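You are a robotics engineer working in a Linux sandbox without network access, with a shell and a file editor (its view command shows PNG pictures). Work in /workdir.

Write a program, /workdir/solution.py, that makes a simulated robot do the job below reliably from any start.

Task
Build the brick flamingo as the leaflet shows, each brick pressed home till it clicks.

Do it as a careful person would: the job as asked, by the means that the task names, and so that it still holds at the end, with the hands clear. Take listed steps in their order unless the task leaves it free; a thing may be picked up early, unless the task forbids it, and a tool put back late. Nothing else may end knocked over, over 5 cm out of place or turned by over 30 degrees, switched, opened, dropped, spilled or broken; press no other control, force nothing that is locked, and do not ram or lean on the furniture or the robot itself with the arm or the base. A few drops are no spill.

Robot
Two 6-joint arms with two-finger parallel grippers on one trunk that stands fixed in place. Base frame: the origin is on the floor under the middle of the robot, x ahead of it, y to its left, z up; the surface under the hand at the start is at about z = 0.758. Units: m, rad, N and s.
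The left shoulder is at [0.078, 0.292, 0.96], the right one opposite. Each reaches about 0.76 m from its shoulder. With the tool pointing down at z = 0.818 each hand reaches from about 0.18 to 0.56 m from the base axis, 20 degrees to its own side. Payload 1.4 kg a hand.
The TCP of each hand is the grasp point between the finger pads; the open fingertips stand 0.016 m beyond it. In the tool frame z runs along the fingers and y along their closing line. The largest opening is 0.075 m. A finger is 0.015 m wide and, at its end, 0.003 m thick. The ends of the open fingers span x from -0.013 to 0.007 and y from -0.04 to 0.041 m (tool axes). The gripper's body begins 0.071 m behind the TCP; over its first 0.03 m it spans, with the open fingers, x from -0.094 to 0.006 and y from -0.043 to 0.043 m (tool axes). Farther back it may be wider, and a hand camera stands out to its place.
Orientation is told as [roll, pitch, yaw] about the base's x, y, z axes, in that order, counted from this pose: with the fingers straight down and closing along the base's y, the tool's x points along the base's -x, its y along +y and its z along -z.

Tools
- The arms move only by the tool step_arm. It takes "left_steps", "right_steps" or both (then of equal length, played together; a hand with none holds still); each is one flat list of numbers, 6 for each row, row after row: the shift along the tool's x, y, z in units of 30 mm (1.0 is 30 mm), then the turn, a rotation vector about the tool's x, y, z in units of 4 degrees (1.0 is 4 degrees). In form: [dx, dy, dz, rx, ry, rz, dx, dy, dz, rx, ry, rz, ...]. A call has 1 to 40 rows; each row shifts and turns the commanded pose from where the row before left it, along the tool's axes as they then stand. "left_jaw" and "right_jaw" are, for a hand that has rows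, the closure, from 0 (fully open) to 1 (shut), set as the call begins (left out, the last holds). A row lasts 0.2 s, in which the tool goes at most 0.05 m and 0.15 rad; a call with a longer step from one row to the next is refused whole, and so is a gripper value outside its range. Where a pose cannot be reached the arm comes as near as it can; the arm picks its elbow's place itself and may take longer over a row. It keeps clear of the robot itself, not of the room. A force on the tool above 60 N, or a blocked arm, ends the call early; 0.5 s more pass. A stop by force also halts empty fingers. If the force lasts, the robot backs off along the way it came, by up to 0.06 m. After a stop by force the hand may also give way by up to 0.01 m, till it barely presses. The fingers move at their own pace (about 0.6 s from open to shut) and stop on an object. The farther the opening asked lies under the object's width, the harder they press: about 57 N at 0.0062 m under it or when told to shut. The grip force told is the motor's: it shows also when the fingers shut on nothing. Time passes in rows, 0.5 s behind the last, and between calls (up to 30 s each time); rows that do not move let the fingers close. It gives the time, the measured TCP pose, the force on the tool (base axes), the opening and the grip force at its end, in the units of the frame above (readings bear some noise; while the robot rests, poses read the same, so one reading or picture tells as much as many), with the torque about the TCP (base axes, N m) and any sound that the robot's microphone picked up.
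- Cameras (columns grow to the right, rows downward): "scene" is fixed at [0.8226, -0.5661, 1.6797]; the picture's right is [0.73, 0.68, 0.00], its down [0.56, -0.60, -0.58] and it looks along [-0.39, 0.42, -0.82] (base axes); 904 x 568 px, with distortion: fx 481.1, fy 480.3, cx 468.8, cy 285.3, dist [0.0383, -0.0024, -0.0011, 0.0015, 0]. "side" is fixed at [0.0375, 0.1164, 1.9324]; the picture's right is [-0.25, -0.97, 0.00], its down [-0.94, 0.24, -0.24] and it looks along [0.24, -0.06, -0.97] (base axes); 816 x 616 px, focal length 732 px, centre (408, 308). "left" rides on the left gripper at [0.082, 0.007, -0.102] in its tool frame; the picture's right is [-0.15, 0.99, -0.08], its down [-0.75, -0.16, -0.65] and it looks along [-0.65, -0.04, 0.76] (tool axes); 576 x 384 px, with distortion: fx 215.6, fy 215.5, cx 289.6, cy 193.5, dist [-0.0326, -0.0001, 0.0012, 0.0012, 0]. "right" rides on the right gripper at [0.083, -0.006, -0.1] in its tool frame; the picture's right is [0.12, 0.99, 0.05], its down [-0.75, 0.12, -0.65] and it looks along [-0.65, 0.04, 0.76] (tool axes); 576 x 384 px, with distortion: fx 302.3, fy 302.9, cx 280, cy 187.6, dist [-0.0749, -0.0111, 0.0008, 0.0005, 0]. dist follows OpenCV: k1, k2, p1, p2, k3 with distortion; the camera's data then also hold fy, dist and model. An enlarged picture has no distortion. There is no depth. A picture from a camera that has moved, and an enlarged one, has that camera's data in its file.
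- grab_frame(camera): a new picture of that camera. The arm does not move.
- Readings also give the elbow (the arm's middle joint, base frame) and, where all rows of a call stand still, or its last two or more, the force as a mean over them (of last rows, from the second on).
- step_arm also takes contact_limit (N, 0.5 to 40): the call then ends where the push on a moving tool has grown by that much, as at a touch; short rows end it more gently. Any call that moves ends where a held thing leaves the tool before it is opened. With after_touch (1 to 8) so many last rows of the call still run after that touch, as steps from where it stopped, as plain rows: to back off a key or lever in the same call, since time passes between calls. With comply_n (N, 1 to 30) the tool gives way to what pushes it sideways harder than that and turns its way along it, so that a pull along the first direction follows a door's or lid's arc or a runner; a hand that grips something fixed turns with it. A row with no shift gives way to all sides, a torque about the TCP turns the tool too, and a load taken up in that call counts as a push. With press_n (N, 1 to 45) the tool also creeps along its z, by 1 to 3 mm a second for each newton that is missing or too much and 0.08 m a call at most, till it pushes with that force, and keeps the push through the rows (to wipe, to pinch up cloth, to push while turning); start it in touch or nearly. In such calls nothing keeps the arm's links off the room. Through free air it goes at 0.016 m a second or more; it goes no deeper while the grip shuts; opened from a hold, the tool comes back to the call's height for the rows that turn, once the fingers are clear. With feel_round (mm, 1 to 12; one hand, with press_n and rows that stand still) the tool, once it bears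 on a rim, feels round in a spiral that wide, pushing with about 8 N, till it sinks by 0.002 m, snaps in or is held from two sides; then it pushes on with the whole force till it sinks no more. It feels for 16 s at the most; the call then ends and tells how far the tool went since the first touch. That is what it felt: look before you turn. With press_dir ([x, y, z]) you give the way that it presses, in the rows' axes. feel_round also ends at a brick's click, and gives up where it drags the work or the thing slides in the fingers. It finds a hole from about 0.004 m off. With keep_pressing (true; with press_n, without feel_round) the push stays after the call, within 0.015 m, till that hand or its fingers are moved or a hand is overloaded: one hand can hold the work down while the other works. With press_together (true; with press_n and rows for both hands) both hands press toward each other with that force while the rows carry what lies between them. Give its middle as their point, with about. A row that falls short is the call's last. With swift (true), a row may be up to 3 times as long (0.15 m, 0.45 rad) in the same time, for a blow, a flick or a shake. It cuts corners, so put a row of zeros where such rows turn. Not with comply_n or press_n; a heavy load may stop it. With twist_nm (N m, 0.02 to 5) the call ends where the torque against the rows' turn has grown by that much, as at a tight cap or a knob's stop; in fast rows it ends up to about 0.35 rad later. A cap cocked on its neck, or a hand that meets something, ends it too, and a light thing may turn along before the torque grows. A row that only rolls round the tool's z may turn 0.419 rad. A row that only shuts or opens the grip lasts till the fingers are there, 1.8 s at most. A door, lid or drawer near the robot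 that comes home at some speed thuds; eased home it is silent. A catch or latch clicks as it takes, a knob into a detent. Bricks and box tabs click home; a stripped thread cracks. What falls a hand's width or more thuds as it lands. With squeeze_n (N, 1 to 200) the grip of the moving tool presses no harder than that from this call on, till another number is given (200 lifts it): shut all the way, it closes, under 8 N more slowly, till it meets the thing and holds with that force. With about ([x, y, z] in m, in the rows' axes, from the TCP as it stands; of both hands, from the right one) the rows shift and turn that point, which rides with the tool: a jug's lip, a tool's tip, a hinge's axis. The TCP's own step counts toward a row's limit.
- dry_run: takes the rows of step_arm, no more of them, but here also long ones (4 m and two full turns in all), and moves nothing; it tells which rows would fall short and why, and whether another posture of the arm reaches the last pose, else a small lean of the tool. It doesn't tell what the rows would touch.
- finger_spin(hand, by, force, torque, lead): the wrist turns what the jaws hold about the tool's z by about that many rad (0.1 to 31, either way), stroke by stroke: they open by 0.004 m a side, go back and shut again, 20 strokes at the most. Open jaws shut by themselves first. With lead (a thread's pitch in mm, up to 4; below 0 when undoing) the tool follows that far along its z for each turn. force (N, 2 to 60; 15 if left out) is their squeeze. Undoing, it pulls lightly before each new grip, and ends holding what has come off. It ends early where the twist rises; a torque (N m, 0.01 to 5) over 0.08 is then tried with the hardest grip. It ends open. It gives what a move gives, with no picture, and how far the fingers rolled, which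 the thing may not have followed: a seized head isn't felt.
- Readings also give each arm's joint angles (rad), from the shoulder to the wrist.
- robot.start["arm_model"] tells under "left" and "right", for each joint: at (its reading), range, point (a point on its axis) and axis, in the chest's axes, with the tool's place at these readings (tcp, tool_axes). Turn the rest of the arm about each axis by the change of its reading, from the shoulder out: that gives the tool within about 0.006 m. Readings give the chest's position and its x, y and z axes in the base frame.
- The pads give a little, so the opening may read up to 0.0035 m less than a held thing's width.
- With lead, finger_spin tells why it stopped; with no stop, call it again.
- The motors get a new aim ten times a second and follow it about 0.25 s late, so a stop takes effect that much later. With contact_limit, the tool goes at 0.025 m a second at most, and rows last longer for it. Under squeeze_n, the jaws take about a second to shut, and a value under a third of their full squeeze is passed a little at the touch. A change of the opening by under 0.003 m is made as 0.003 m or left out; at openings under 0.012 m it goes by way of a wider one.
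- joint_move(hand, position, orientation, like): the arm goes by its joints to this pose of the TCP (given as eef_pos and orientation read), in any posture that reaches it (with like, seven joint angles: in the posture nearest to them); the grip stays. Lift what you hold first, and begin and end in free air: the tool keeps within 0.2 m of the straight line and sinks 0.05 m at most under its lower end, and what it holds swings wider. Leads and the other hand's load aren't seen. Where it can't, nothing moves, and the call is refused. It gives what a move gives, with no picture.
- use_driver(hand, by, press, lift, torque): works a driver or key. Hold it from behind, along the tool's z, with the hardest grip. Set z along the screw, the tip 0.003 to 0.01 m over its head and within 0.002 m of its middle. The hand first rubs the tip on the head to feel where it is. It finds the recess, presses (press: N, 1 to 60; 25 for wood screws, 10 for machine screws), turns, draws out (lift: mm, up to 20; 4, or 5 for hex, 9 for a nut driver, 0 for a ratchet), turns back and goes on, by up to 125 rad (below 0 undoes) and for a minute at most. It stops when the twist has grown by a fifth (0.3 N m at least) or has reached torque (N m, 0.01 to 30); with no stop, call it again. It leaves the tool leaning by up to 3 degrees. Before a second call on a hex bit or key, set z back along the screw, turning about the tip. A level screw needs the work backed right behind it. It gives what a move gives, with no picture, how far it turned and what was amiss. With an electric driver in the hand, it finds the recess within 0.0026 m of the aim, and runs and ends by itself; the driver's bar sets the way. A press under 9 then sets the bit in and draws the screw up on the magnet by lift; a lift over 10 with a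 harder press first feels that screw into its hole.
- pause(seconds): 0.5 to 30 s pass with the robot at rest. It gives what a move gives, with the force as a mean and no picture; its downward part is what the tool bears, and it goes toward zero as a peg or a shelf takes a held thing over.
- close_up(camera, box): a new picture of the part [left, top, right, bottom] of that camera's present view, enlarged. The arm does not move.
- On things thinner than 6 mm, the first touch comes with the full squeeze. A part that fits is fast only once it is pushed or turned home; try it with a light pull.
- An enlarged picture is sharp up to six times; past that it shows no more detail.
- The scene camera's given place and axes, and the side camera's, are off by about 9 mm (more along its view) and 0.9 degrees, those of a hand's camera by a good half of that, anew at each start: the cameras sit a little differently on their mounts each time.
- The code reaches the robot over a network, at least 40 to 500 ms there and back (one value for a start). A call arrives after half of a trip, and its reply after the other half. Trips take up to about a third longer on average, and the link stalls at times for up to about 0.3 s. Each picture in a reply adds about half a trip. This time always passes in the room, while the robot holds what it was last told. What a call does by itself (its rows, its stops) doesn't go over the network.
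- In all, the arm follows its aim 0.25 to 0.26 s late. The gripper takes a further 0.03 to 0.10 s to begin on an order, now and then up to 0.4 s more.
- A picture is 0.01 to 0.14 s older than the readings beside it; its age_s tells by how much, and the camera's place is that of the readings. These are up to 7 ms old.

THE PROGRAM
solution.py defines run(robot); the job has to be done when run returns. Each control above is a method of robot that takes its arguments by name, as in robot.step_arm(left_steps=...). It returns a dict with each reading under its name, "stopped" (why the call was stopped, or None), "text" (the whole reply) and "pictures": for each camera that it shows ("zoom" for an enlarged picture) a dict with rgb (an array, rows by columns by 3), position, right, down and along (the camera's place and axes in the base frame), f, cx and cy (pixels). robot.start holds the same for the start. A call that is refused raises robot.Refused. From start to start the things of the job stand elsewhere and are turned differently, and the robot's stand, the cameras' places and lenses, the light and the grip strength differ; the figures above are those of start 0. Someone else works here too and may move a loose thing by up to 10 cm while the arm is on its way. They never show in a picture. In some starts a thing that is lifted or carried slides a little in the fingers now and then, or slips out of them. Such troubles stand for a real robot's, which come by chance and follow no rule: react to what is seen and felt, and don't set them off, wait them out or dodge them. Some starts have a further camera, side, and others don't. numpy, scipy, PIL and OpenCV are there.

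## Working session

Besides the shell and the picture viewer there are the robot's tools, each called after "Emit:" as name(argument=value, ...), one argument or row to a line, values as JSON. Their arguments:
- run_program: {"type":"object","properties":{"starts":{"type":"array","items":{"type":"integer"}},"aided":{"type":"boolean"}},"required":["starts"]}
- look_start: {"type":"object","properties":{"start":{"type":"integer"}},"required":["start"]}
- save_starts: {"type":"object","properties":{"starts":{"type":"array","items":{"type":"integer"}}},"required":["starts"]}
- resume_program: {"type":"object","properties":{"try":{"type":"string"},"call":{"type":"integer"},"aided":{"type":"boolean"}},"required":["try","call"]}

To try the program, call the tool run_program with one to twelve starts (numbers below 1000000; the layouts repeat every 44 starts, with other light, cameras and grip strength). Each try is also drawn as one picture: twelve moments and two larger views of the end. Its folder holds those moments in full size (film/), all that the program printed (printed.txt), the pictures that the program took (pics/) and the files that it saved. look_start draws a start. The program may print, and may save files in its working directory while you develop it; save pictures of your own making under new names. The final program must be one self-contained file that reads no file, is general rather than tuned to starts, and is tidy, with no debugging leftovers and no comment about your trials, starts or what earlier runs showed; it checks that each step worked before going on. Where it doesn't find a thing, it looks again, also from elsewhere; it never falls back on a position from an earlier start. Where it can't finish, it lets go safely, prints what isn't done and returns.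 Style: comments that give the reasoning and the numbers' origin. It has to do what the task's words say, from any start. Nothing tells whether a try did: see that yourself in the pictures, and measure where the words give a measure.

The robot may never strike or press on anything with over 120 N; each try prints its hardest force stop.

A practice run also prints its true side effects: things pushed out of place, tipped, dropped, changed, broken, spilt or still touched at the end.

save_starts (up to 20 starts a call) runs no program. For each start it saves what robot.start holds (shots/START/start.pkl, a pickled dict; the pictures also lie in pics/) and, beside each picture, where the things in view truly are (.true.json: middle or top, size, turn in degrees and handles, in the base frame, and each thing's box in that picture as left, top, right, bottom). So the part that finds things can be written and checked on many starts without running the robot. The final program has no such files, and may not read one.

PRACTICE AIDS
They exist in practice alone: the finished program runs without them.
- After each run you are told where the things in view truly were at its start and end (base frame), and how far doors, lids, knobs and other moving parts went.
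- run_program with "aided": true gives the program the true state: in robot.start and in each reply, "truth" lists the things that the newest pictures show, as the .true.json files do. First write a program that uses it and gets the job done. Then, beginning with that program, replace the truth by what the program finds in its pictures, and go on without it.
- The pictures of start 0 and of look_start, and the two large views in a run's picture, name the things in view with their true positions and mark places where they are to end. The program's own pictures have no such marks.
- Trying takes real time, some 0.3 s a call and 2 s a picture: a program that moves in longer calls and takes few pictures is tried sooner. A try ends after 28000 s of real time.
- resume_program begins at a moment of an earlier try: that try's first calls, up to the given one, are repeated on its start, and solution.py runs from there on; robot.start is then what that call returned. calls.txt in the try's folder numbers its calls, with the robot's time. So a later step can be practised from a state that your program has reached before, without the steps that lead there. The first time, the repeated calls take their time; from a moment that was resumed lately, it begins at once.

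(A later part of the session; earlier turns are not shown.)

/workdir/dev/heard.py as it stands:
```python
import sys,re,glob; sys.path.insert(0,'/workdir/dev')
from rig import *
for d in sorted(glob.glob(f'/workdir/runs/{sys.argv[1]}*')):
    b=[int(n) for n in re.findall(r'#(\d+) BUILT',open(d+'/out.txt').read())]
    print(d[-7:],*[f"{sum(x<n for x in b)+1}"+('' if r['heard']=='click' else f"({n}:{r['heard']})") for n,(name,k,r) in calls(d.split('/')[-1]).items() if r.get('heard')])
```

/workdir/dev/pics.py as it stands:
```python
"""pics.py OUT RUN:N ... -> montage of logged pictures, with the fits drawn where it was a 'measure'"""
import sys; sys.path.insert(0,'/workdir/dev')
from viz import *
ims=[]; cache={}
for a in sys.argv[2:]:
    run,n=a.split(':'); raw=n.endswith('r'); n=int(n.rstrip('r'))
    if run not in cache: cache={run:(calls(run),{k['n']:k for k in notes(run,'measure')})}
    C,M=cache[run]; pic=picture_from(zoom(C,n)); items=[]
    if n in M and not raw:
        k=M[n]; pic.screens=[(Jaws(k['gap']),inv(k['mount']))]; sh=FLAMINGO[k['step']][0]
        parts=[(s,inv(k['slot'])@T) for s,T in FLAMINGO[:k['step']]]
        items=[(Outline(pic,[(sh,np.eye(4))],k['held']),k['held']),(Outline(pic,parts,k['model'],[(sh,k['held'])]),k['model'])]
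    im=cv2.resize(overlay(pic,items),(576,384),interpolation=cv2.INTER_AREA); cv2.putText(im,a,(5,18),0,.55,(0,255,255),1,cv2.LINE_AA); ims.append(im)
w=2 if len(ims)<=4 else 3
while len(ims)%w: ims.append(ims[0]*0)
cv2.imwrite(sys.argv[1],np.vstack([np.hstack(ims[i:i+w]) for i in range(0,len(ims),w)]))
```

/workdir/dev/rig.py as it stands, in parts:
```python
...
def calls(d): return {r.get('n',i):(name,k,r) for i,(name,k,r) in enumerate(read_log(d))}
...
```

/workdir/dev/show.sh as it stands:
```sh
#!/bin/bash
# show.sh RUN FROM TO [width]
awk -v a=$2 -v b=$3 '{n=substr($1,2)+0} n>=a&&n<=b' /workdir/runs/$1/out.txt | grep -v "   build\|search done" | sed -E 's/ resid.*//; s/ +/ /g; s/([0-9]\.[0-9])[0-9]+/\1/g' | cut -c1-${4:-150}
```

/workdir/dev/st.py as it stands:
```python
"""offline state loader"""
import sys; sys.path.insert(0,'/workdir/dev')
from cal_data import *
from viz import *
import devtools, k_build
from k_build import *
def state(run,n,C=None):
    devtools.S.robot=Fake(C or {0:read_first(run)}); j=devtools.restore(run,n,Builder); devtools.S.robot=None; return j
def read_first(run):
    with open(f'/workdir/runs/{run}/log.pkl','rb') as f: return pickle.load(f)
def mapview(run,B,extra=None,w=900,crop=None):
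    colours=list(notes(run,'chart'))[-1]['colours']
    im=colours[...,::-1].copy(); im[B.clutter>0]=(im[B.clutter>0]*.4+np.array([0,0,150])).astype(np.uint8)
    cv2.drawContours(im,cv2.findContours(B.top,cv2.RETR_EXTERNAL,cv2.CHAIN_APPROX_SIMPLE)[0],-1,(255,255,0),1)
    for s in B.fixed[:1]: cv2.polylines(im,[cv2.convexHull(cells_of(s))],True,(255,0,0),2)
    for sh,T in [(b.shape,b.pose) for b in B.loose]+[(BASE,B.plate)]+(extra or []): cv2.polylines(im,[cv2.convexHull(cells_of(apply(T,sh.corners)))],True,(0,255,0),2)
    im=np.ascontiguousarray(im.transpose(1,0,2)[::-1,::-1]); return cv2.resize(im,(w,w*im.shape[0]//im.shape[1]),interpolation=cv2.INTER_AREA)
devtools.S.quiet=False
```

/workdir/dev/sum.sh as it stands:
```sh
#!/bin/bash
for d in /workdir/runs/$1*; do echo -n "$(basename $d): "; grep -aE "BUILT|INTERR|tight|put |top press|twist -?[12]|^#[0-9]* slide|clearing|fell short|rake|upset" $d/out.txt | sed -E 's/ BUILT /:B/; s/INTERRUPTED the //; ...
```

Emit:
run_program(
  starts=[108,109,114,116,117,118,119,120,121,126,133,134],
)

```text
start 108: the program ran to its end; ended at 1889 s after 861 calls; force stops 0; side effects: none; picture: runs/039_start108/film.png
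truly, at the start (base frame, m): light blue base plate middle [0.522, -0.004, 0.763], turned -87.0 degrees; light green two-by-two building plate middle [0.472, 0.313, 0.768], turned 26.0 degrees; orange round brick middle [0.342, 0.104, 0.77], turned 44.0 degrees; orange round brick middle [0.319, 0.245, 0.77], turned 44.0 degrees; orange round brick middle [0.428, -0.025, 0.77], turned 81.0 degrees; orange round brick middle [0.394, 0.052, 0.77], turned 23.0 degrees; pink two-by-six brick middle [0.536, 0.354, 0.775], turned 105.0 degrees; pink two-by-four brick middle [0.579, -0.354, 0.775], turned -44.0 degrees; white two-by-two sloped brick middle [0.394, 0.322, 0.775], turned -32.0 degrees; pink round brick middle [0.614, 0.12, 0.77], turned 14.0 degrees; red two-by-two sloped brick middle [0.653, -0.209, 0.775], turned -92.0 degrees; pink round brick middle [0.406, -0.129, 0.77], turned 144.0 degrees; pink two-by-three brick middle [0.653, -0.079, 0.77], turned -126.0 degrees; white one-by-two brick middle [0.46, -0.121, 0.77], turned -62.0 degrees; black two-by-two sloped brick middle [0.406, 0.513, 0.77], turned -22.0 degrees; pink two-by-two building plate middle [0.449, -0.324, 0.763], turned -112.0 degrees
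truly, at the end (base frame, m): light blue base plate middle [0.511, 0.073, 0.763], turned -91.0 degrees; light green two-by-two building plate middle [0.542, 0.008, 0.77], turned -1.0 degrees; orange round brick middle [0.512, 0.105, 0.776], turned -91.0 degrees; orange round brick middle [0.511, 0.057, 0.795], turned -91.0 degrees; orange round brick middle [0.512, 0.105, 0.795], turned -91.0 degrees; orange round brick middle [0.511, 0.057, 0.776], turned -1.0 degrees; pink two-by-six brick middle [0.511, 0.073, 0.814], turned -91.0 degrees; pink two-by-four brick middle [0.512, 0.089, 0.834], turned 89.0 degrees; white two-by-two sloped brick middle [0.51, 0.041, 0.834], turned -91.0 degrees; pink round brick middle [0.512, 0.105, 0.872], turned -1.0 degrees; red two-by-two sloped brick middle [0.511, 0.073, 0.853], turned -91.0 degrees; pink round brick middle [0.512, 0.105, 0.853], turned 178.0 degrees; pink two-by-three brick middle [0.512, 0.113, 0.891], turned -92.0 degrees; white one-by-two brick middle [0.512, 0.097, 0.911], turned -2.0 degrees; black two-by-two sloped brick middle [0.512, 0.121, 0.911], turned 88.0 degrees; pink two-by-two building plate middle [0.512, 0.105, 0.923], turned -92.0 degrees

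start 109: the program ran to its end; ended at 1286 s after 786 calls; force stops 0; side effects: none; picture: runs/039_start109/film.png
truly, at the start (base frame, m): light blue base plate middle [0.45, -0.126, 0.765], turned -104.0 degrees; light green two-by-two building plate middle [0.499, 0.193, 0.77], turned -153.0 degrees; orange round brick middle [0.473, 0.036, 0.772], turned 12.0 degrees; orange round brick middle [0.584, 0.112, 0.777], turned 92.0 degrees; orange round brick middle [0.332, -0.518, 0.772], turned -17.0 degrees; orange round brick middle [0.47, 0.113, 0.777], turned 176.0 degrees; pink two-by-six brick middle [0.589, 0.243, 0.777], turned -121.0 degrees; pink two-by-four brick middle [0.439, -0.298, 0.777], turned -54.0 degrees; white two-by-two sloped brick middle [0.327, -0.321, 0.777], turned -180.0 degrees; pink round brick middle [0.541, 0.369, 0.772], turned 150.0 degrees; red two-by-two sloped brick middle [0.213, -0.376, 0.772], turned 86.0 degrees; pink round brick middle [0.34, -0.12, 0.772], turned 167.0 degrees; pink two-by-three brick middle [0.404, -0.352, 0.777], turned 94.0 degrees; white one-by-two brick middle [0.376, 0.0, 0.772], turned 4.0 degrees; black two-by-two sloped brick middle [0.262, -0.118, 0.772], turned 117.0 degrees; pink two-by-two building plate middle [0.513, -0.355, 0.765], turned -21.0 degrees
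truly, at the end (base frame, m): light blue base plate middle [0.454, -0.135, 0.765], turned -103.0 degrees; light green two-by-two building plate middle [0.438, -0.066, 0.772], turned 167.0 degrees; orange round brick middle [0.458, -0.12, 0.778], turned 167.0 degrees; orange round brick middle [0.447, -0.166, 0.797], turned 77.0 degrees; orange round brick middle [0.447, -0.166, 0.778], turned -13.0 degrees; orange round brick middle [0.458, -0.12, 0.797], turned -104.0 degrees; pink two-by-six brick middle [0.455, -0.135, 0.817], turned -103.0 degrees; pink two-by-four brick middle [0.451, -0.151, 0.836], turned 77.0 degrees; white two-by-two sloped brick middle [0.462, -0.104, 0.836], turned 77.0 degrees; pink round brick middle [0.447, -0.167, 0.874], turned 77.0 degrees; red two-by-two sloped brick middle [0.455, -0.135, 0.855], turned 77.0 degrees; pink round brick middle [0.447, -0.167, 0.855], turned 167.0 degrees; pink two-by-three brick middle [0.445, -0.174, 0.894], turned -104.0 degrees; white one-by-two brick middle [0.449, -0.159, 0.913], turned -13.0 degrees; black two-by-two sloped brick middle [0.444, -0.182, 0.913], turned -104.0 degrees; pink two-by-two building plate middle [0.447, -0.166, 0.926], turned -13.0 degrees

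start 114: the program ran to its end; ended at 1351 s after 718 calls; force stops 0; side effects: none; picture: runs/039_start114/film.png
truly, at the start (base frame, m): light blue base plate middle [0.401, 0.078, 0.773], turned -96.0 degrees; light green two-by-two building plate middle [0.331, -0.205, 0.778], turned -26.0 degrees; orange round brick middle [0.43, 0.213, 0.784], turned 69.0 degrees; orange round brick middle [0.255, 0.144, 0.779], turned -145.0 degrees; orange round brick middle [0.303, -0.065, 0.779], turned -160.0 degrees; orange round brick middle [0.226, -0.324, 0.779], turned -106.0 degrees; pink two-by-six brick middle [0.502, 0.073, 0.779], turned -92.0 degrees; pink two-by-four brick middle [0.236, -0.233, 0.779], turned -128.0 degrees; white two-by-two sloped brick middle [0.303, 0.069, 0.779], turned -171.0 degrees; pink round brick middle [0.283, 0.467, 0.779], turned -49.0 degrees; red two-by-two sloped brick middle [0.384, -0.076, 0.779], turned 141.0 degrees; pink round brick middle [0.247, -0.09, 0.779], turned 166.0 degrees; pink two-by-three brick middle [0.495, -0.064, 0.779], turned -86.0 degrees; white one-by-two brick middle [0.255, 0.001, 0.779], turned -105.0 degrees; black two-by-two sloped brick middle [0.493, 0.364, 0.784], turned 141.0 degrees; pink two-by-two building plate middle [0.401, 0.302, 0.778], turned -106.0 degrees
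truly, at the end (base frame, m): light blue base plate middle [0.409, 0.079, 0.773], turned -97.0 degrees; light green two-by-two building plate middle [0.432, 0.011, 0.779], turned -7.0 degrees; orange round brick middle [0.407, 0.063, 0.786], turned 83.0 degrees; orange round brick middle [0.413, 0.111, 0.786], turned 173.0 degrees; orange round brick middle [0.407, 0.063, 0.805], turned 83.0 degrees; orange round brick middle [0.413, 0.111, 0.805], turned 173.0 degrees; pink two-by-six brick middle [0.409, 0.079, 0.824], turned -97.0 degrees; pink two-by-four brick middle [0.411, 0.095, 0.843], turned -97.0 degrees; white two-by-two sloped brick middle [0.405, 0.047, 0.843], turned -98.0 degrees; pink round brick middle [0.413, 0.11, 0.882], turned -97.0 degrees; red two-by-two sloped brick middle [0.409, 0.079, 0.863], turned -97.0 degrees; pink round brick middle [0.413, 0.111, 0.863], turned 83.0 degrees; pink two-by-three brick middle [0.415, 0.118, 0.901], turned -97.0 degrees; white one-by-two brick middle [0.413, 0.103, 0.92], turned -7.0 degrees; black two-by-two sloped brick middle [0.416, 0.126, 0.92], turned 83.0 degrees; pink two-by-two building plate middle [0.414, 0.111, 0.933], turned -97.0 degrees

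start 116: the program ran to its end; ended at 1544 s after 854 calls; force stops 0; side effects: none; picture: runs/039_start116/film.png
truly, at the start (base frame, m): light blue base plate middle [0.496, -0.047, 0.758], turned -91.0 degrees; light green two-by-two building plate middle [0.536, 0.253, 0.763], turned -81.0 degrees; orange round brick middle [0.372, 0.211, 0.764], turned -77.0 degrees; orange round brick middle [0.455, 0.469, 0.764], turned 106.0 degrees; orange round brick middle [0.451, -0.411, 0.769], turned -63.0 degrees; orange round brick middle [0.346, -0.188, 0.764], turned -97.0 degrees; pink two-by-six brick middle [0.59, 0.104, 0.764], turned -10.0 degrees; pink two-by-four brick middle [0.567, -0.352, 0.769], turned -130.0 degrees; white two-by-two sloped brick middle [0.378, 0.011, 0.764], turned 113.0 degrees; pink round brick middle [0.366, 0.276, 0.764], turned 167.0 degrees; red two-by-two sloped brick middle [0.338, -0.276, 0.764], turned -28.0 degrees; pink round brick middle [0.599, -0.079, 0.764], turned -99.0 degrees; pink two-by-three brick middle [0.589, -0.271, 0.769], turned 59.0 degrees; white one-by-two brick middle [0.598, 0.229, 0.769], turned -76.0 degrees; black two-by-two sloped brick middle [0.373, 0.067, 0.764], turned -168.0 degrees; pink two-by-two building plate middle [0.496, -0.582, 0.758], turned 91.0 degrees
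truly, at the end (base frame, m): light blue base plate middle [0.467, -0.063, 0.758], turned -88.0 degrees; light green two-by-two building plate middle [0.433, 0.0, 0.764], turned -88.0 degrees; orange round brick middle [0.467, -0.047, 0.771], turned 2.0 degrees; orange round brick middle [0.467, -0.047, 0.79], turned 2.0 degrees; orange round brick middle [0.468, -0.095, 0.771], turned 2.0 degrees; orange round brick middle [0.468, -0.095, 0.79], turned -88.0 degrees; pink two-by-six brick middle [0.467, -0.063, 0.809], turned -88.0 degrees; pink two-by-four brick middle [0.468, -0.079, 0.828], turned -88.0 degrees; white two-by-two sloped brick middle [0.466, -0.031, 0.828], turned 92.0 degrees; pink round brick middle [0.468, -0.095, 0.847], turned 92.0 degrees; red two-by-two sloped brick middle [0.467, -0.063, 0.847], turned 92.0 degrees; pink round brick middle [0.468, -0.095, 0.867], turned 92.0 degrees; pink two-by-three brick middle [0.468, -0.103, 0.886], turned 92.0 degrees; white one-by-two brick middle [0.468, -0.087, 0.905], turned 2.0 degrees; black two-by-two sloped brick middle [0.469, -0.111, 0.905], turned -88.0 degrees; pink two-by-two building plate middle [0.468, -0.095, 0.918], turned 91.0 degrees

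start 117: the program ran to its end; ended at 1064 s after 681 calls; force stops 0; side effects: none; picture: runs/039_start117/film.png
truly, at the start (base frame, m): light blue base plate middle [0.402, 0.175, 0.768], turned -96.0 degrees; light green two-by-two building plate middle [0.359, 0.444, 0.773], turned -155.0 degrees; orange round brick middle [0.629, 0.479, 0.774], turned -56.0 degrees; orange round brick middle [0.383, 0.35, 0.779], turned -33.0 degrees; orange round brick middle [0.312, 0.04, 0.774], turned -158.0 degrees; orange round brick middle [0.455, -0.339, 0.774], turned -109.0 degrees; pink two-by-six brick middle [0.451, 0.414, 0.779], turned -89.0 degrees; pink two-by-four brick middle [0.261, 0.008, 0.774], turned 89.0 degrees; white two-by-two sloped brick middle [0.218, 0.378, 0.774], turned -17.0 degrees; pink round brick middle [0.323, 0.389, 0.779], turned 79.0 degrees; red two-by-two sloped brick middle [0.503, -0.125, 0.779], turned 92.0 degrees; pink round brick middle [0.515, 0.123, 0.774], turned 109.0 degrees; pink two-by-three brick middle [0.341, -0.069, 0.779], turned -94.0 degrees; white one-by-two brick middle [0.491, 0.284, 0.774], turned -106.0 degrees; black two-by-two sloped brick middle [0.274, 0.183, 0.774], turned 36.0 degrees; pink two-by-two building plate middle [0.481, 0.044, 0.768], turned -11.0 degrees
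truly, at the end (base frame, m): light blue base plate middle [0.405, 0.172, 0.768], turned -98.0 degrees; light green two-by-two building plate middle [0.428, 0.104, 0.774], turned 82.0 degrees; orange round brick middle [0.409, 0.203, 0.8], turned -97.0 degrees; orange round brick middle [0.409, 0.203, 0.781], turned 83.0 degrees; orange round brick middle [0.403, 0.156, 0.781], turned 82.0 degrees; orange round brick middle [0.403, 0.156, 0.8], turned 82.0 degrees; pink two-by-six brick middle [0.405, 0.172, 0.819], turned 83.0 degrees; pink two-by-four brick middle [0.407, 0.188, 0.838], turned -97.0 degrees; white two-by-two sloped brick middle [0.401, 0.14, 0.838], turned -98.0 degrees; pink round brick middle [0.409, 0.203, 0.877], turned 82.0 degrees; red two-by-two sloped brick middle [0.405, 0.172, 0.858], turned -98.0 degrees; pink round brick middle [0.409, 0.203, 0.858], turned -97.0 degrees; pink two-by-three brick middle [0.411, 0.211, 0.896], turned -98.0 degrees; white one-by-two brick middle [0.409, 0.196, 0.915], turned 172.0 degrees; black two-by-two sloped brick middle [0.412, 0.219, 0.915], turned 82.0 degrees; pink two-by-two building plate middle [0.41, 0.203, 0.928], turned 172.0 degrees

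start 118: the program ran to its end; ended at 1470 s after 726 calls; force stops 0; side effects: none; picture: runs/039_start118/film.png
truly, at the start (base frame, m): light blue base plate middle [0.441, 0.001, 0.768], turned -109.0 degrees; light green two-by-two building plate middle [0.435, 0.286, 0.773], turned -102.0 degrees; orange round brick middle [0.547, -0.025, 0.774], turned 153.0 degrees; orange round brick middle [0.3, 0.259, 0.774], turned 117.0 degrees; orange round brick middle [0.494, -0.121, 0.774], turned 20.0 degrees; orange round brick middle [0.269, -0.291, 0.774], turned -153.0 degrees; pink two-by-six brick middle [0.429, 0.134, 0.774], turned -5.0 degrees; pink two-by-four brick middle [0.72, -0.304, 0.774], turned 71.0 degrees; white two-by-two sloped brick middle [0.298, -0.015, 0.774], turned 99.0 degrees; pink round brick middle [0.616, 0.302, 0.774], turned 9.0 degrees; red two-by-two sloped brick middle [0.58, -0.264, 0.777], turned 108.0 degrees; pink round brick middle [0.397, -0.355, 0.779], turned -126.0 degrees; pink two-by-three brick middle [0.331, -0.099, 0.774], turned -38.0 degrees; white one-by-two brick middle [0.371, 0.052, 0.774], turned 140.0 degrees; black two-by-two sloped brick middle [0.391, 0.353, 0.779], turned -177.0 degrees; pink two-by-two building plate middle [0.555, -0.105, 0.768], turned 116.0 degrees
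truly, at the end (base frame, m): light blue base plate middle [0.445, 0.002, 0.768], turned -111.0 degrees; light green two-by-two building plate middle [0.437, 0.073, 0.775], turned 69.0 degrees; orange round brick middle [0.451, 0.017, 0.781], turned 159.0 degrees; orange round brick middle [0.451, 0.017, 0.8], turned 159.0 degrees; orange round brick middle [0.434, -0.028, 0.781], turned 69.0 degrees; orange round brick middle [0.434, -0.028, 0.8], turned 159.0 degrees; pink two-by-six brick middle [0.445, 0.002, 0.819], turned 69.0 degrees; pink two-by-four brick middle [0.439, -0.013, 0.838], turned -111.0 degrees; white two-by-two sloped brick middle [0.456, 0.032, 0.838], turned 69.0 degrees; pink round brick middle [0.434, -0.028, 0.858], turned -21.0 degrees; red two-by-two sloped brick middle [0.445, 0.002, 0.858], turned 69.0 degrees; pink round brick middle [0.434, -0.028, 0.877], turned -21.0 degrees; pink two-by-three brick middle [0.431, -0.035, 0.896], turned 69.0 degrees; white one-by-two brick middle [0.437, -0.02, 0.915], turned 159.0 degrees; black two-by-two sloped brick middle [0.429, -0.043, 0.915], turned -111.0 degrees; pink two-by-two building plate middle [0.434, -0.028, 0.928], turned 159.0 degrees

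start 119: the program ran to its end; ended at 1216 s after 714 calls; force stops 0; side effects: none; picture: runs/039_start119/film.png
truly, at the start (base frame, m): light blue base plate middle [0.415, 0.169, 0.756], turned -76.0 degrees; light green two-by-two building plate middle [0.39, 0.456, 0.761], turned 134.0 degrees; orange round brick middle [0.224, 0.625, 0.762], turned 56.0 degrees; orange round brick middle [0.374, 0.54, 0.767], turned 51.0 degrees; orange round brick middle [0.49, -0.295, 0.762], turned 162.0 degrees; orange round brick middle [0.443, 0.053, 0.762], turned 115.0 degrees; pink two-by-six brick middle [0.487, 0.316, 0.762], turned -175.0 degrees; pink two-by-four brick middle [0.553, 0.068, 0.762], turned 136.0 degrees; white two-by-two sloped brick middle [0.365, 0.279, 0.762], turned -19.0 degrees; pink round brick middle [0.532, 0.522, 0.762], turned 76.0 degrees; red two-by-two sloped brick middle [0.614, -0.042, 0.765], turned -72.0 degrees; pink round brick middle [0.502, -0.207, 0.767], turned 13.0 degrees; pink two-by-three brick middle [0.338, 0.071, 0.762], turned 16.0 degrees; white one-by-two brick middle [0.291, 0.618, 0.762], turned -111.0 degrees; black two-by-two sloped brick middle [0.274, 0.184, 0.762], turned -86.0 degrees; pink two-by-two building plate middle [0.575, -0.203, 0.761], turned -80.0 degrees
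truly, at the end (base frame, m): light blue base plate middle [0.408, 0.169, 0.756], turned -77.0 degrees; light green two-by-two building plate middle [0.453, 0.113, 0.762], turned 103.0 degrees; orange round brick middle [0.412, 0.153, 0.788], turned -167.0 degrees; orange round brick middle [0.401, 0.2, 0.769], turned 13.0 degrees; orange round brick middle [0.401, 0.2, 0.788], turned 103.0 degrees; orange round brick middle [0.411, 0.153, 0.769], turned -77.0 degrees; pink two-by-six brick middle [0.408, 0.169, 0.807], turned 103.0 degrees; pink two-by-four brick middle [0.404, 0.184, 0.826], turned 103.0 degrees; white two-by-two sloped brick middle [0.415, 0.137, 0.826], turned -77.0 degrees; pink round brick middle [0.401, 0.2, 0.845], turned -167.0 degrees; red two-by-two sloped brick middle [0.408, 0.169, 0.845], turned -77.0 degrees; pink round brick middle [0.401, 0.2, 0.865], turned 103.0 degrees; pink two-by-three brick middle [0.399, 0.208, 0.884], turned 103.0 degrees; white one-by-two brick middle [0.403, 0.192, 0.903], turned -167.0 degrees; black two-by-two sloped brick middle [0.397, 0.215, 0.903], turned 103.0 degrees; pink two-by-two building plate middle [0.401, 0.2, 0.916], turned 103.0 degrees

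start 120: the program ran to its end; ended at 1519 s after 874 calls; force stops 0; side effects: none; picture: runs/039_start120/film.png
truly, at the start (base frame, m): light blue base plate middle [0.54, 0.061, 0.769], turned -99.0 degrees; light green two-by-two building plate middle [0.434, 0.312, 0.774], turned 97.0 degrees; orange round brick middle [0.369, 0.048, 0.776], turned -57.0 degrees; orange round brick middle [0.267, 0.466, 0.776], turned 73.0 degrees; orange round brick middle [0.521, -0.262, 0.781], turned 120.0 degrees; orange round brick middle [0.722, -0.194, 0.776], turned 164.0 degrees; pink two-by-six brick middle [0.421, 0.399, 0.781], turned -27.0 degrees; pink two-by-four brick middle [0.586, -0.122, 0.781], turned -14.0 degrees; white two-by-two sloped brick middle [0.307, 0.216, 0.776], turned -180.0 degrees; pink round brick middle [0.418, 0.123, 0.776], turned -3.0 degrees; red two-by-two sloped brick middle [0.472, -0.066, 0.776], turned -9.0 degrees; pink round brick middle [0.599, -0.184, 0.781], turned 119.0 degrees; pink two-by-three brick middle [0.527, -0.173, 0.781], turned 96.0 degrees; white one-by-two brick middle [0.508, 0.375, 0.781], turned -61.0 degrees; black two-by-two sloped brick middle [0.444, -0.016, 0.776], turned 97.0 degrees; pink two-by-two building plate middle [0.415, -0.239, 0.769], turned -4.0 degrees
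truly, at the end (base frame, m): light blue base plate middle [0.465, 0.123, 0.769], turned -101.0 degrees; light green two-by-two building plate middle [0.484, 0.054, 0.776], turned 79.0 degrees; orange round brick middle [0.462, 0.107, 0.782], turned -11.0 degrees; orange round brick middle [0.471, 0.154, 0.782], turned -11.0 degrees; orange round brick middle [0.471, 0.154, 0.801], turned 169.0 degrees; orange round brick middle [0.462, 0.107, 0.801], turned 79.0 degrees; pink two-by-six brick middle [0.465, 0.123, 0.821], turned -101.0 degrees; pink two-by-four brick middle [0.468, 0.138, 0.84], turned 79.0 degrees; white two-by-two sloped brick middle [0.459, 0.091, 0.84], turned -101.0 degrees; pink round brick middle [0.471, 0.154, 0.859], turned 169.0 degrees; red two-by-two sloped brick middle [0.465, 0.123, 0.859], turned -101.0 degrees; pink round brick middle [0.471, 0.154, 0.878], turned 169.0 degrees; pink two-by-three brick middle [0.473, 0.162, 0.897], turned 79.0 degrees; white one-by-two brick middle [0.47, 0.146, 0.917], turned -11.0 degrees; black two-by-two sloped brick middle [0.474, 0.17, 0.917], turned 79.0 degrees; pink two-by-two building plate middle [0.471, 0.154, 0.929], turned 79.0 degrees

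start 121: the program ran to its end; ended at 1588 s after 813 calls; force stops 0; side effects: none; picture: runs/039_start121/film.png
truly, at the start (base frame, m): light blue base plate middle [0.513, 0.038, 0.763], turned -71.0 degrees; light green two-by-two building plate middle [0.556, 0.322, 0.768], turned -77.0 degrees; orange round brick middle [0.402, 0.268, 0.769], turned 40.0 degrees; orange round brick middle [0.459, 0.395, 0.774], turned -122.0 degrees; orange round brick middle [0.622, -0.03, 0.769], turned 99.0 degrees; orange round brick middle [0.397, 0.146, 0.769], turned 179.0 degrees; pink two-by-six brick middle [0.716, 0.311, 0.769], turned -58.0 degrees; pink two-by-four brick middle [0.58, -0.195, 0.774], turned 29.0 degrees; white two-by-two sloped brick middle [0.637, 0.363, 0.774], turned -112.0 degrees; pink round brick middle [0.558, 0.494, 0.769], turned 13.0 degrees; red two-by-two sloped brick middle [0.458, -0.292, 0.774], turned -152.0 degrees; pink round brick middle [0.36, -0.22, 0.769], turned 42.0 degrees; pink two-by-three brick middle [0.428, -0.093, 0.769], turned -30.0 degrees; white one-by-two brick middle [0.512, -0.086, 0.769], turned -168.0 degrees; black two-by-two sloped brick middle [0.632, 0.051, 0.769], turned 32.0 degrees; pink two-by-two building plate middle [0.351, -0.309, 0.763], turned -140.0 degrees
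truly, at the end (base frame, m): light blue base plate middle [0.458, 0.053, 0.763], turned -71.0 degrees; light green two-by-two building plate middle [0.509, 0.003, 0.769], turned -71.0 degrees; orange round brick middle [0.448, 0.084, 0.776], turned -71.0 degrees; orange round brick middle [0.463, 0.038, 0.795], turned 19.0 degrees; orange round brick middle [0.448, 0.084, 0.795], turned -161.0 degrees; orange round brick middle [0.463, 0.038, 0.776], turned -161.0 degrees; pink two-by-six brick middle [0.458, 0.054, 0.814], turned -71.0 degrees; pink two-by-four brick middle [0.453, 0.069, 0.833], turned 109.0 degrees; white two-by-two sloped brick middle [0.469, 0.023, 0.833], turned -71.0 degrees; pink round brick middle [0.448, 0.084, 0.872], turned 109.0 degrees; red two-by-two sloped brick middle [0.459, 0.054, 0.853], turned -71.0 degrees; pink round brick middle [0.448, 0.084, 0.853], turned 19.0 degrees; pink two-by-three brick middle [0.446, 0.092, 0.891], turned -71.0 degrees; white one-by-two brick middle [0.451, 0.077, 0.91], turned -161.0 degrees; black two-by-two sloped brick middle [0.444, 0.099, 0.91], turned 109.0 degrees; pink two-by-two building plate middle [0.449, 0.084, 0.923], turned 19.0 degrees

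start 126: the program ran to its end; ended at 1785 s after 777 calls; force stops 0; side effects: none; picture: runs/039_start126/film.png
truly, at the start (base frame, m): light blue base plate middle [0.432, -0.013, 0.763], turned -85.0 degrees; light green two-by-two building plate middle [0.393, 0.253, 0.768], turned 80.0 degrees; orange round brick middle [0.26, 0.045, 0.769], turned -126.0 degrees; orange round brick middle [0.293, -0.052, 0.769], turned -42.0 degrees; orange round brick middle [0.318, -0.107, 0.769], turned 100.0 degrees; orange round brick middle [0.327, -0.397, 0.769], turned 158.0 degrees; pink two-by-six brick middle [0.423, 0.427, 0.769], turned -152.0 degrees; pink two-by-four brick middle [0.463, -0.411, 0.774], turned -125.0 degrees; white two-by-two sloped brick middle [0.272, 0.418, 0.769], turned -140.0 degrees; pink round brick middle [0.352, 0.316, 0.774], turned 27.0 degrees; red two-by-two sloped brick middle [0.416, -0.155, 0.769], turned -108.0 degrees; pink round brick middle [0.539, -0.165, 0.769], turned 1.0 degrees; pink two-by-three brick middle [0.563, -0.411, 0.774], turned 158.0 degrees; white one-by-two brick middle [0.5, 0.081, 0.769], turned 91.0 degrees; black two-by-two sloped brick middle [0.248, 0.275, 0.769], turned 35.0 degrees; pink two-by-two building plate middle [0.649, -0.26, 0.769], turned 92.0 degrees
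truly, at the end (base frame, m): light blue base plate middle [0.449, -0.011, 0.763], turned -84.0 degrees; light green two-by-two building plate middle [0.411, 0.049, 0.769], turned 6.0 degrees; orange round brick middle [0.453, -0.043, 0.775], turned -174.0 degrees; orange round brick middle [0.448, 0.005, 0.775], turned 6.0 degrees; orange round brick middle [0.453, -0.043, 0.795], turned 96.0 degrees; orange round brick middle [0.448, 0.005, 0.795], turned -84.0 degrees; pink two-by-six brick middle [0.449, -0.011, 0.814], turned 96.0 degrees; pink two-by-four brick middle [0.451, -0.027, 0.833], turned -84.0 degrees; white two-by-two sloped brick middle [0.446, 0.02, 0.833], turned 96.0 degrees; pink round brick middle [0.453, -0.043, 0.871], turned -84.0 degrees; red two-by-two sloped brick middle [0.449, -0.011, 0.852], turned 96.0 degrees; pink round brick middle [0.453, -0.043, 0.852], turned 96.0 degrees; pink two-by-three brick middle [0.453, -0.051, 0.891], turned 96.0 degrees; white one-by-two brick middle [0.452, -0.035, 0.91], turned -174.0 degrees; black two-by-two sloped brick middle [0.454, -0.059, 0.91], turned -84.0 degrees; pink two-by-two building plate middle [0.453, -0.043, 0.923], turned 96.0 degrees

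start 133: the program ran to its end; ended at 2097 s after 1290 calls; force stops 1, the hardest at 60 N; side effects: none; picture: runs/039_start133/film.png
truly, at the start (base frame, m): light blue base plate middle [0.488, 0.045, 0.762], turned -69.0 degrees; light green two-by-two building plate middle [0.502, -0.218, 0.767], turned 82.0 degrees; orange round brick middle [0.574, 0.435, 0.769], turned -64.0 degrees; orange round brick middle [0.315, 0.182, 0.769], turned 82.0 degrees; orange round brick middle [0.428, 0.381, 0.774], turned -132.0 degrees; orange round brick middle [0.496, -0.087, 0.769], turned -53.0 degrees; pink two-by-six brick middle [0.424, 0.477, 0.769], turned -129.0 degrees; pink two-by-four brick middle [0.523, -0.326, 0.774], turned -25.0 degrees; white two-by-two sloped brick middle [0.599, -0.226, 0.774], turned 81.0 degrees; pink round brick middle [0.279, 0.415, 0.769], turned -85.0 degrees; red two-by-two sloped brick middle [0.403, -0.046, 0.769], turned 84.0 degrees; pink round brick middle [0.336, -0.02, 0.769], turned -135.0 degrees; pink two-by-three brick middle [0.457, -0.441, 0.769], turned 153.0 degrees; white one-by-two brick middle [0.532, 0.39, 0.774], turned 111.0 degrees; black two-by-two sloped brick middle [0.377, 0.13, 0.769], turned -160.0 degrees; pink two-by-two building plate middle [0.469, 0.295, 0.767], turned -55.0 degrees
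truly, at the end (base frame, m): light blue base plate middle [0.479, 0.083, 0.762], turned -71.0 degrees; light green two-by-two building plate middle [0.53, 0.033, 0.769], turned 109.0 degrees; orange round brick middle [0.484, 0.068, 0.794], turned -71.0 degrees; orange round brick middle [0.484, 0.068, 0.775], turned 19.0 degrees; orange round brick middle [0.468, 0.113, 0.775], turned -161.0 degrees; orange round brick middle [0.468, 0.113, 0.794], turned 109.0 degrees; pink two-by-six brick middle [0.479, 0.083, 0.814], turned 109.0 degrees; pink two-by-four brick middle [0.473, 0.098, 0.833], turned 109.0 degrees; white two-by-two sloped brick middle [0.489, 0.053, 0.833], turned -71.0 degrees; pink round brick middle [0.468, 0.113, 0.871], turned -71.0 degrees; red two-by-two sloped brick middle [0.479, 0.083, 0.852], turned -71.0 degrees; pink round brick middle [0.468, 0.113, 0.852], turned -161.0 degrees; pink two-by-three brick middle [0.466, 0.12, 0.891], turned 109.0 degrees; white one-by-two brick middle [0.471, 0.105, 0.91], turned 19.0 degrees; black two-by-two sloped brick middle [0.463, 0.128, 0.91], turned 109.0 degrees; pink two-by-two building plate middle [0.469, 0.113, 0.923], turned -71.0 degrees

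start 134: the program ran to its end; ended at 1913 s after 1039 calls; force stops 0; side effects: flamingo on the floor; picture: runs/039_start134/film.png
truly, at the start (base frame, m): light blue base plate middle [0.463, -0.126, 0.762], turned -84.0 degrees; light green two-by-two building plate middle [0.481, 0.195, 0.767], turned 173.0 degrees; orange round brick middle [0.618, 0.152, 0.768], turned -107.0 degrees; orange round brick middle [0.458, -0.012, 0.768], turned -95.0 degrees; orange round brick middle [0.563, -0.12, 0.768], turned -110.0 degrees; orange round brick middle [0.385, -0.584, 0.768], turned 48.0 degrees; pink two-by-six brick middle [0.54, 0.227, 0.773], turned -98.0 degrees; pink two-by-four brick middle [0.592, -0.564, 0.771], turned -78.0 degrees; white two-by-two sloped brick middle [0.547, 0.002, 0.768], turned -67.0 degrees; pink round brick middle [0.348, 0.244, 0.768], turned -33.0 degrees; red two-by-two sloped brick middle [0.405, -0.452, 0.773], turned 86.0 degrees; pink round brick middle [0.607, -0.429, 0.768], turned 58.0 degrees; pink two-by-three brick middle [0.383, 0.008, 0.768], turned 1.0 degrees; white one-by-two brick middle [0.334, 0.062, 0.768], turned 110.0 degrees; black two-by-two sloped brick middle [0.368, -0.124, 0.768], turned 146.0 degrees; pink two-by-two building plate middle [0.303, -0.582, 0.762], turned -79.0 degrees
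truly, at the end (base frame, m): light blue base plate middle [0.454, -0.124, 0.762], turned -81.0 degrees; light green two-by-two building plate middle [0.412, -0.066, 0.769], turned -171.0 degrees; orange round brick middle [0.458, -0.156, 0.794], turned -171.0 degrees; orange round brick middle [0.458, -0.156, 0.775], turned -81.0 degrees; orange round brick middle [0.451, -0.109, 0.775], turned -81.0 degrees; orange round brick middle [0.451, -0.109, 0.794], turned 99.0 degrees; pink two-by-six brick middle [0.454, -0.124, 0.813], turned -81.0 degrees; pink two-by-four brick middle [0.456, -0.14, 0.833], turned 99.0 degrees; white two-by-two sloped brick middle [0.449, -0.093, 0.832], turned 99.0 degrees; pink round brick middle [0.25, 0.42, 0.013], turned -27.0 degrees; red two-by-two sloped brick middle [0.454, -0.124, 0.852], turned 99.0 degrees; pink round brick middle [0.459, -0.156, 0.852], turned 98.0 degrees; pink two-by-three brick middle [0.404, -0.033, 0.768], turned 6.0 degrees; white one-by-two brick middle [0.334, 0.062, 0.768], turned 110.0 degrees; black two-by-two sloped brick middle [0.368, -0.124, 0.768], turned 146.0 degrees; pink two-by-two building plate middle [0.303, -0.582, 0.762], turned -79.0 degrees
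Not finished, as no pink round brick was found. Still to go on: pink round brick, pink 2x3 brick, white 1x2 brick, black slope, pink 2x2 plate.
```

```bash
cd /workdir && dev/sum.sh 039 | sed -E 's/\|[0-9]+:B[0-9]+//g; s/\|[0-9]+ put//g' | cut -c1-700; python3 dev/heard.py 039 | grep '('; grep -a CLINGS runs/039*/out.txt; n=$(grep -a "BUILT 10" runs/039_start134/out.txt | sed 's/#//; s/ .*//'); dev/show.sh 039_start134 $n 900 150 | head -40
```

```text
039_start108: 108 slide|499 twist 15|590 pink 2x3 brick is not between the fingers|596 pink 2x3 brick is no longer there|841    top press 26 0|842 top of the red slope is out of reach|851    top press 26 0|858    top press 26 0
039_start109: 20    fell short the left arm stopped:|506 twist 15|726 INTERRUPTED something keeps the fingers from the pink 2x2 plate|736 INTERRUPTED something keeps the fingers from the pink 2x2 plate
039_start114: 156:B1|698    top press 26 0|703    top press 26 0|708    top press 26 0|715    top press 26 0
039_start116: 177:B1|181 orange round brick is no longer there|198 brick's place is out of reach with this grip|393 slide|432 slide|440 slide|457 pink 2x4 brick has moved|521 pink round brick has moved|827    top press 26 0|836    top press 26 0|845    top press 26 0|851    top press 26 0
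039_start117: 42    fell short the right arm stopped:|65    tight path 39.1|96    tight path 51.3|108    tight path 63.2|229    tight path 40.8|243 brick's place is out of reach with this grip|252    tight path 68.9|256 orange round brick has moved|269 model has moved|401 pink 2x4 brick has moved|480    tight path 41.2|498    tight path 70.7|555 pink 2x3 brick has moved
039_start118: 143:B1|200    tight path 21.6|343 twist 14
039_start119: 6    tight path 20.9|15    tight path 32.8|37    tight path 32.2|42    fell short the right arm stopped:|66    tight path 28.5|78    tight path 47.1|105    tight path 27.9|241    tight path 72.4|263    tight path 55.6|428 twist 14|487    tight path 68.3|509    tight path 54.4|634    tight path 51|653    tight path 90.6|683    tight path 48.8|685    tight path 43.2|691    top press 26 0|696    top press 26 0|704    top press 26 0|711    top press 26 0|712    tight path 82.1
039_start120: 110 slide|221 orange round brick is no longer there|725 slide|852    top press 26 1|861    top press 26 0|866    top press 26 0|871    top press 26 0
039_start121: 108 slide|314 twist 28|621 INTERRUPTED something keeps the fingers from the white 1x2 brick|784    top press 26 0|790    top press 26 0|799    top press 26 0|810    top press 26 0
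039_start126: 162:B1|199 orange round brick is no longer there
039_start133: 514:B1|514 slide|873    top press 26 0|875 white slope has not stayed on its studs|901 white slope is no longer there
039_start134: 123    tight path 23.4|188    tight path 34.8|314    tight path 34.1|349    tight path 20|351 pink 2x6 brick is no longer there|371    tight path 25.5|413    tight path 20.3|443 INTERRUPTED something lies where the brick was to be put|452    tight path 33.3|512    tight path 35
tart108 1 2 3 4 5 6 7 8 9 10 11 12(642:pop) 12(643:click, pop, click) 12 13 14(744:pop) 14 15(820:click, pop, click) 15
tart114 1 2 3 4 5 6 7(389:click, pop) 8 8 9 10 11 12 13 14 15
tart116 1(171:click, pop) 1 2 3 4 5 6 7 8 9 10 11 12 13 14 15
tart119 1 2 3 4 5 6 7 8 9 10 11 12(564:click, pop) 12 13 14 15
tart120 1 2 3 4 5 6 7 8 9 10 11 12 13 14 15 15(841:pop) 16
tart121 1 2(188:click, pop, click, pop, click) 3 4 5 6 7 8 9 10 11 12 13 14 15
tart134 1 2 3 4 5(287:thud) 5 6 7 8 9(645:click, pop, click) 10
runs/039_start114/out.txt:#237    CLINGS
#697 left [-1.4 -0.5 0.7 -0.1 0.0 0.3]
#697 BUILT 10
#697 -- state, built 10 t 1745 cpu 92.1
#731 again pink 2x3 brick 0.8 True [-1.2 1.2 0.9] 0.3 ((pink 2x3 brick 188)) 188
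#733 again pink 2x2 plate 1.0 True [-0.5 -0.8 2.2] 1.0 ((pink 2x2 plate 164)) 164
```

```bash
cd /workdir && grep -a "new pink round" runs/039_start134/out.txt; dev/show.sh 039_start134 262 292 150 | grep -v "measure\|hover"; python3 - <<'E'
import sys; sys.path.insert(0,'/workdir/dev')
from st import *
C=calls('039_start134')
for n in range(278,290):
    c=C[n]; r=c[2]
    print(n,c[0],{k:v for k,v in c[1].items() if 'steps' not in k and k!='box'}, r.get('left_eef_pos'), r.get('left_orientation'), r.get('left_finger_gap'), r.get('heard'))
E
```

```text
#88    new pink round brick [606 -432 758] -122 0
#108    new pink round brick [343 244 757] -124 0
#269 landed
#271 press 12 
#273 press 26 click
#278 left [-0.7 0.2 1.0 -0.0 0.1 0.1]
#278 BUILT 4
#278 -- state, built 4 t 666 cpu 46.2
#278 plan (6.2)
#278 pick left orange round brick [612 155 756] lean [20] twist 0 pad [-0.0 -0.0 13] [-0.0 1.3 -0.9 -0.4 -0.3 1.8]
#282 again orange round brick 0.8 True [2.1 -4.7 -1.4] 0.3 ((orange round brick 109)) 109
#284 down 0.7 [1.0 -0.3 0.3] [-1.7 0.4 7.0]
#286 settled [-0.4 -0.7 0.3]
#287 HEARD thud
#287 too wide 37 [-1.9 -0.8 0.8]
278 close_up {'camera': 'right'} None None None None
279 step_arm {} [0.2307, 0.4422, 1.0247] [0.002, -0.15, 0.693] 0.0355 None
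280 joint_move {'hand': 'right', 'position': [0.2275195286181348, -0.4402320938251804, 1.0253057754596344], 'orientation': [5.551115123125783e-17, -0.1549999999999998, -0.7020000000000002], 'like': [-0.698, -0.162, 0.0, 1.777, 1.372, 1.571, 0.003]} [0.2307, 0.4422, 1.0247] [0.002, -0.15, 0.693] 0.0355 None
281 step_arm {'left_jaw': 0.4} [0.6152, 0.1568, 0.8247] [0.023, 0.356, 1.836] 0.0446 None
282 close_up {'camera': 'left'} None None None None
283 step_arm {} [0.6174, 0.1509, 0.785] [0.025, 0.351, 1.831] 0.0449 None
284 close_up {'camera': 'left'} None None None None
285 step_arm {} [0.616, 0.1498, 0.7785] [0.033, 0.356, 1.834] 0.0446 None
286 step_arm {} [0.6184, 0.1496, 0.7783] [0.032, 0.356, 1.826] 0.0446 None
287 step_arm {'left_jaw': 1.0} [0.617, 0.1495, 0.7788] [0.035, 0.361, 1.822] 0.037 thud
288 step_arm {'left_jaw': 0.4} [0.6153, 0.1493, 0.7785] [0.046, 0.358, 1.825] 0.0451 None
289 step_arm {} [0.6159, 0.1491, 0.7793] [0.029, 0.363, 1.831] 0.0451 None
```

```bash
cd /workdir && dev/show.sh 039_start134 110 300 150 | grep -a "pick\|put\|attach\|tight\|left brick\|INTER"; ls runs/039_start134/film; python3 - <<'E'
import sys; sys.path.insert(0,'/workdir/dev')
from st import *
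run='039_start134'
j=state(run,278); im=mapview(run,j.bench,w=1000); cv2.imwrite('/tmp/p.png',im)
E
sed -n '279,290p' runs/039_start134/calls.txt | paste -sd' '
```

```text
#123 tight path 23.4
#135 pick left green 2x2 plate [480 197 759] lean [10] twist 0 pad [0.0 0.0 12] [-0.2 0.8 -0.0 -0.9 0.0 0.1]
#145 attach left green 2x2 plate [-0.7 1.1 -0.7 -0.5 0.1 0.8] lean 11
#188 pick right orange round brick [564 -124 758] lean [0.0] twist 0 pad [0.0 0.0 16] [0.2 1.2 -0.8 -0.3 -0.0 -1.9]
#188 tight path 34.8
#203 attach right orange round brick [0.3 0.8 -0.1 -0.6 -0.0 -1.5] lean 0.9
#220 pick right orange round brick [460 -10 759] lean [0.0] twist 0 pad [0.0 0.0 16] [0.5 1.0 -0.5 -0.5 -0.0 -1.6]
#230 attach right orange round brick [0.2 0.8 -0.1 -0.6 -0.0 -1.2] lean 0.9
#249 pick right orange round brick [382 -588 759] lean [0.0] twist 0 pad [0.0 0.0 13] [-0.6 0.8 -0.0 -0.7 0.0 1.4]
#259 attach right orange round brick [0.5 0.8 -0.2 -0.6 0.0 1.1] lean 1.3
#278 pick left orange round brick [612 155 756] lean [20] twist 0 pad [-0.0 -0.0 13] [-0.0 1.3 -0.9 -0.4 -0.3 1.8]
00_0s.png
01_55s.png
02_112s.png
03_181s.png
04_289s.png
05_449s.png
06_695s.png
07_861s.png
08_1064s.png
09_1323s.png
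10_1633s.png
11_1913s.png
279 544.3 s step_arm 280 545.3 s joint_move 281 550.6 s step_arm 282 551.0 s close_up 283 553.4 s step_arm 284 553.7 s close_up 285 555.0 s step_arm 286 556.1 s step_arm 287 557.6 s step_arm 288 559.1 s step_arm 289 560.2 s step_arm 290 561.4 s step_arm
```

View /tmp/p.png

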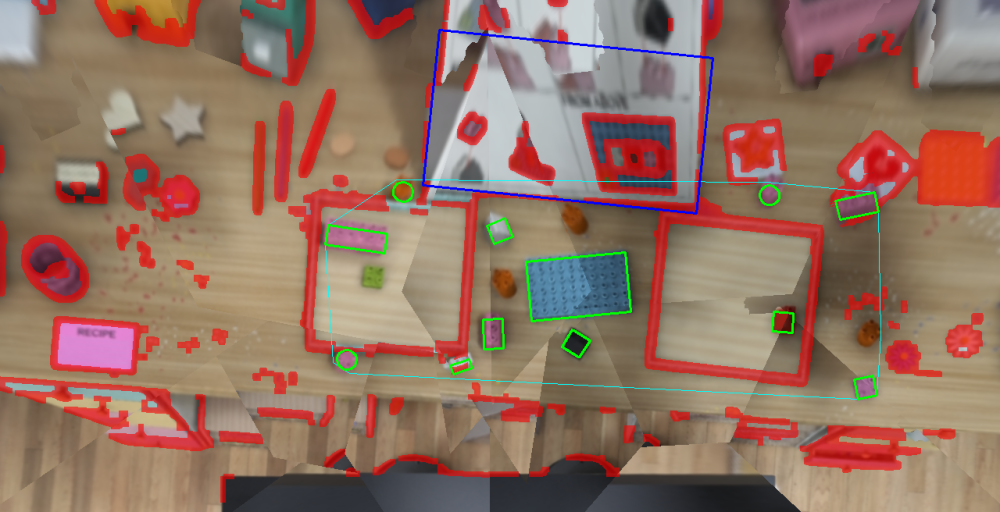

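View /workdir/runs/039_start134/film.png

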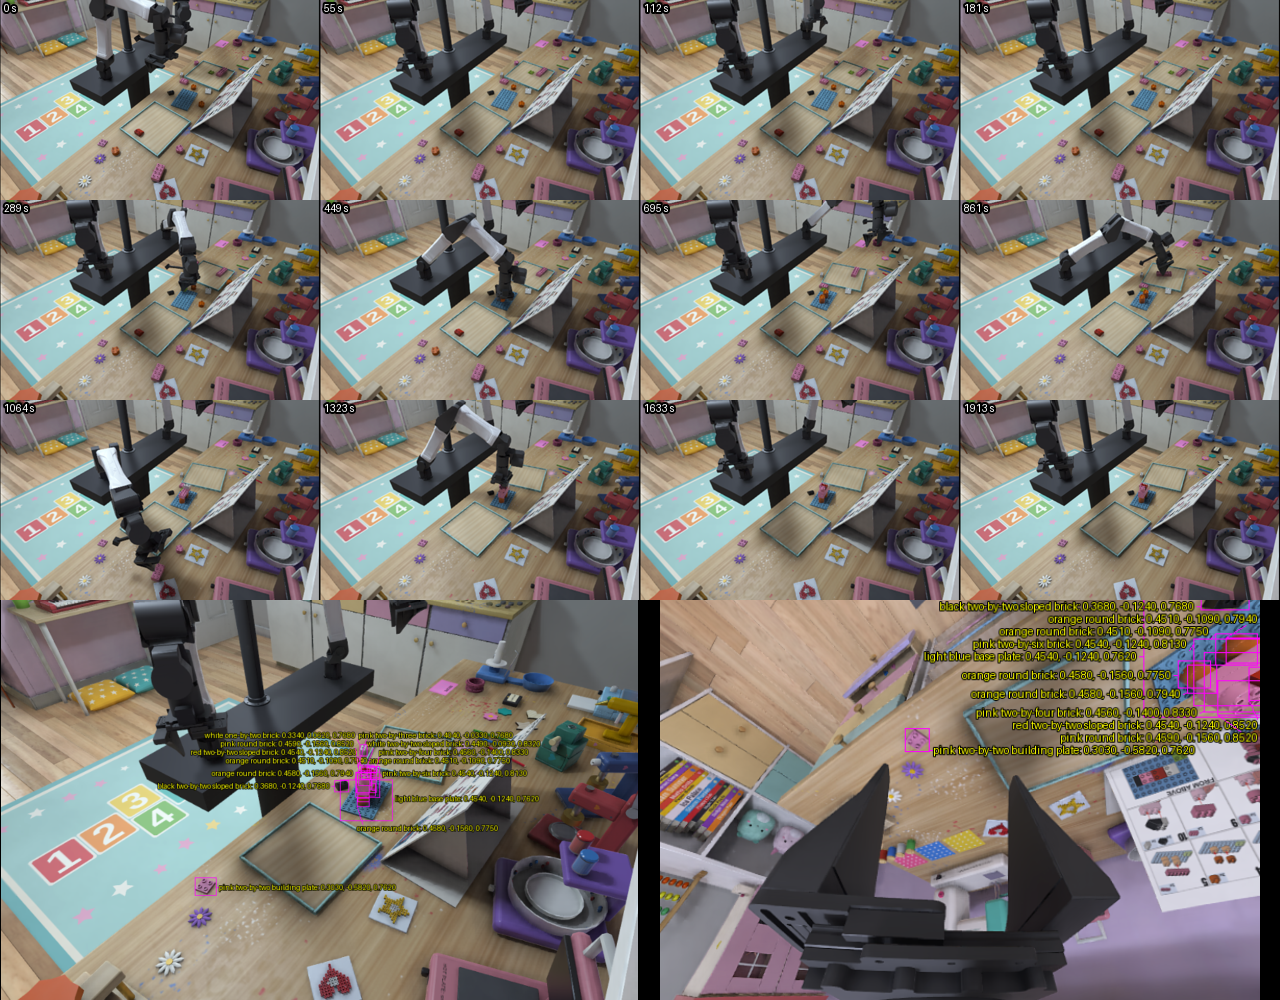

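```bash
cd /workdir && dev/show.sh 039_start134 287 312 150 | head; python3 dev/pics.py /tmp/p1.png 039_start134:282 039_start134:284; python3 - <<'E'
import cv2,numpy as np
a=[cv2.imread('/workdir/runs/039_start134/film/'+f) for f in ('05_449s.png','06_695s.png')]
h,w=a[0].shape[:2]
c=[cv2.resize(x[int(.24*h):int(.56*h),int(.55*w):int(.85*w)],(576,384),interpolation=cv2.INTER_CUBIC) for x in a]
cv2.imwrite('/tmp/p.png',np.vstack([cv2.imread('/tmp/p1.png'),np.hstack(c)]))
E
```

```text
#287 HEARD thud
#287 too wide 37 [-1.9 -0.8 0.8]
#293 too wide 37.2 [0.7 0.4 1.6]
#299 too wide 37 [-2.5 0.8 1.4]
#307 hold 0.7 [0.3 -0.1 -6.4 -0.7 -0.8 -4.3] 30.7
#307 deliver [inf inf inf inf] 5.2
#307 put left orange round brick [342 -48 757] -165
#309 hold 0.7 [-0.0 0.0 0.2 -0.2 0.6 0.1] 30.7
#310 landed [1.7 -1.3 0.2 0.0 -0.2 -0.0]
```

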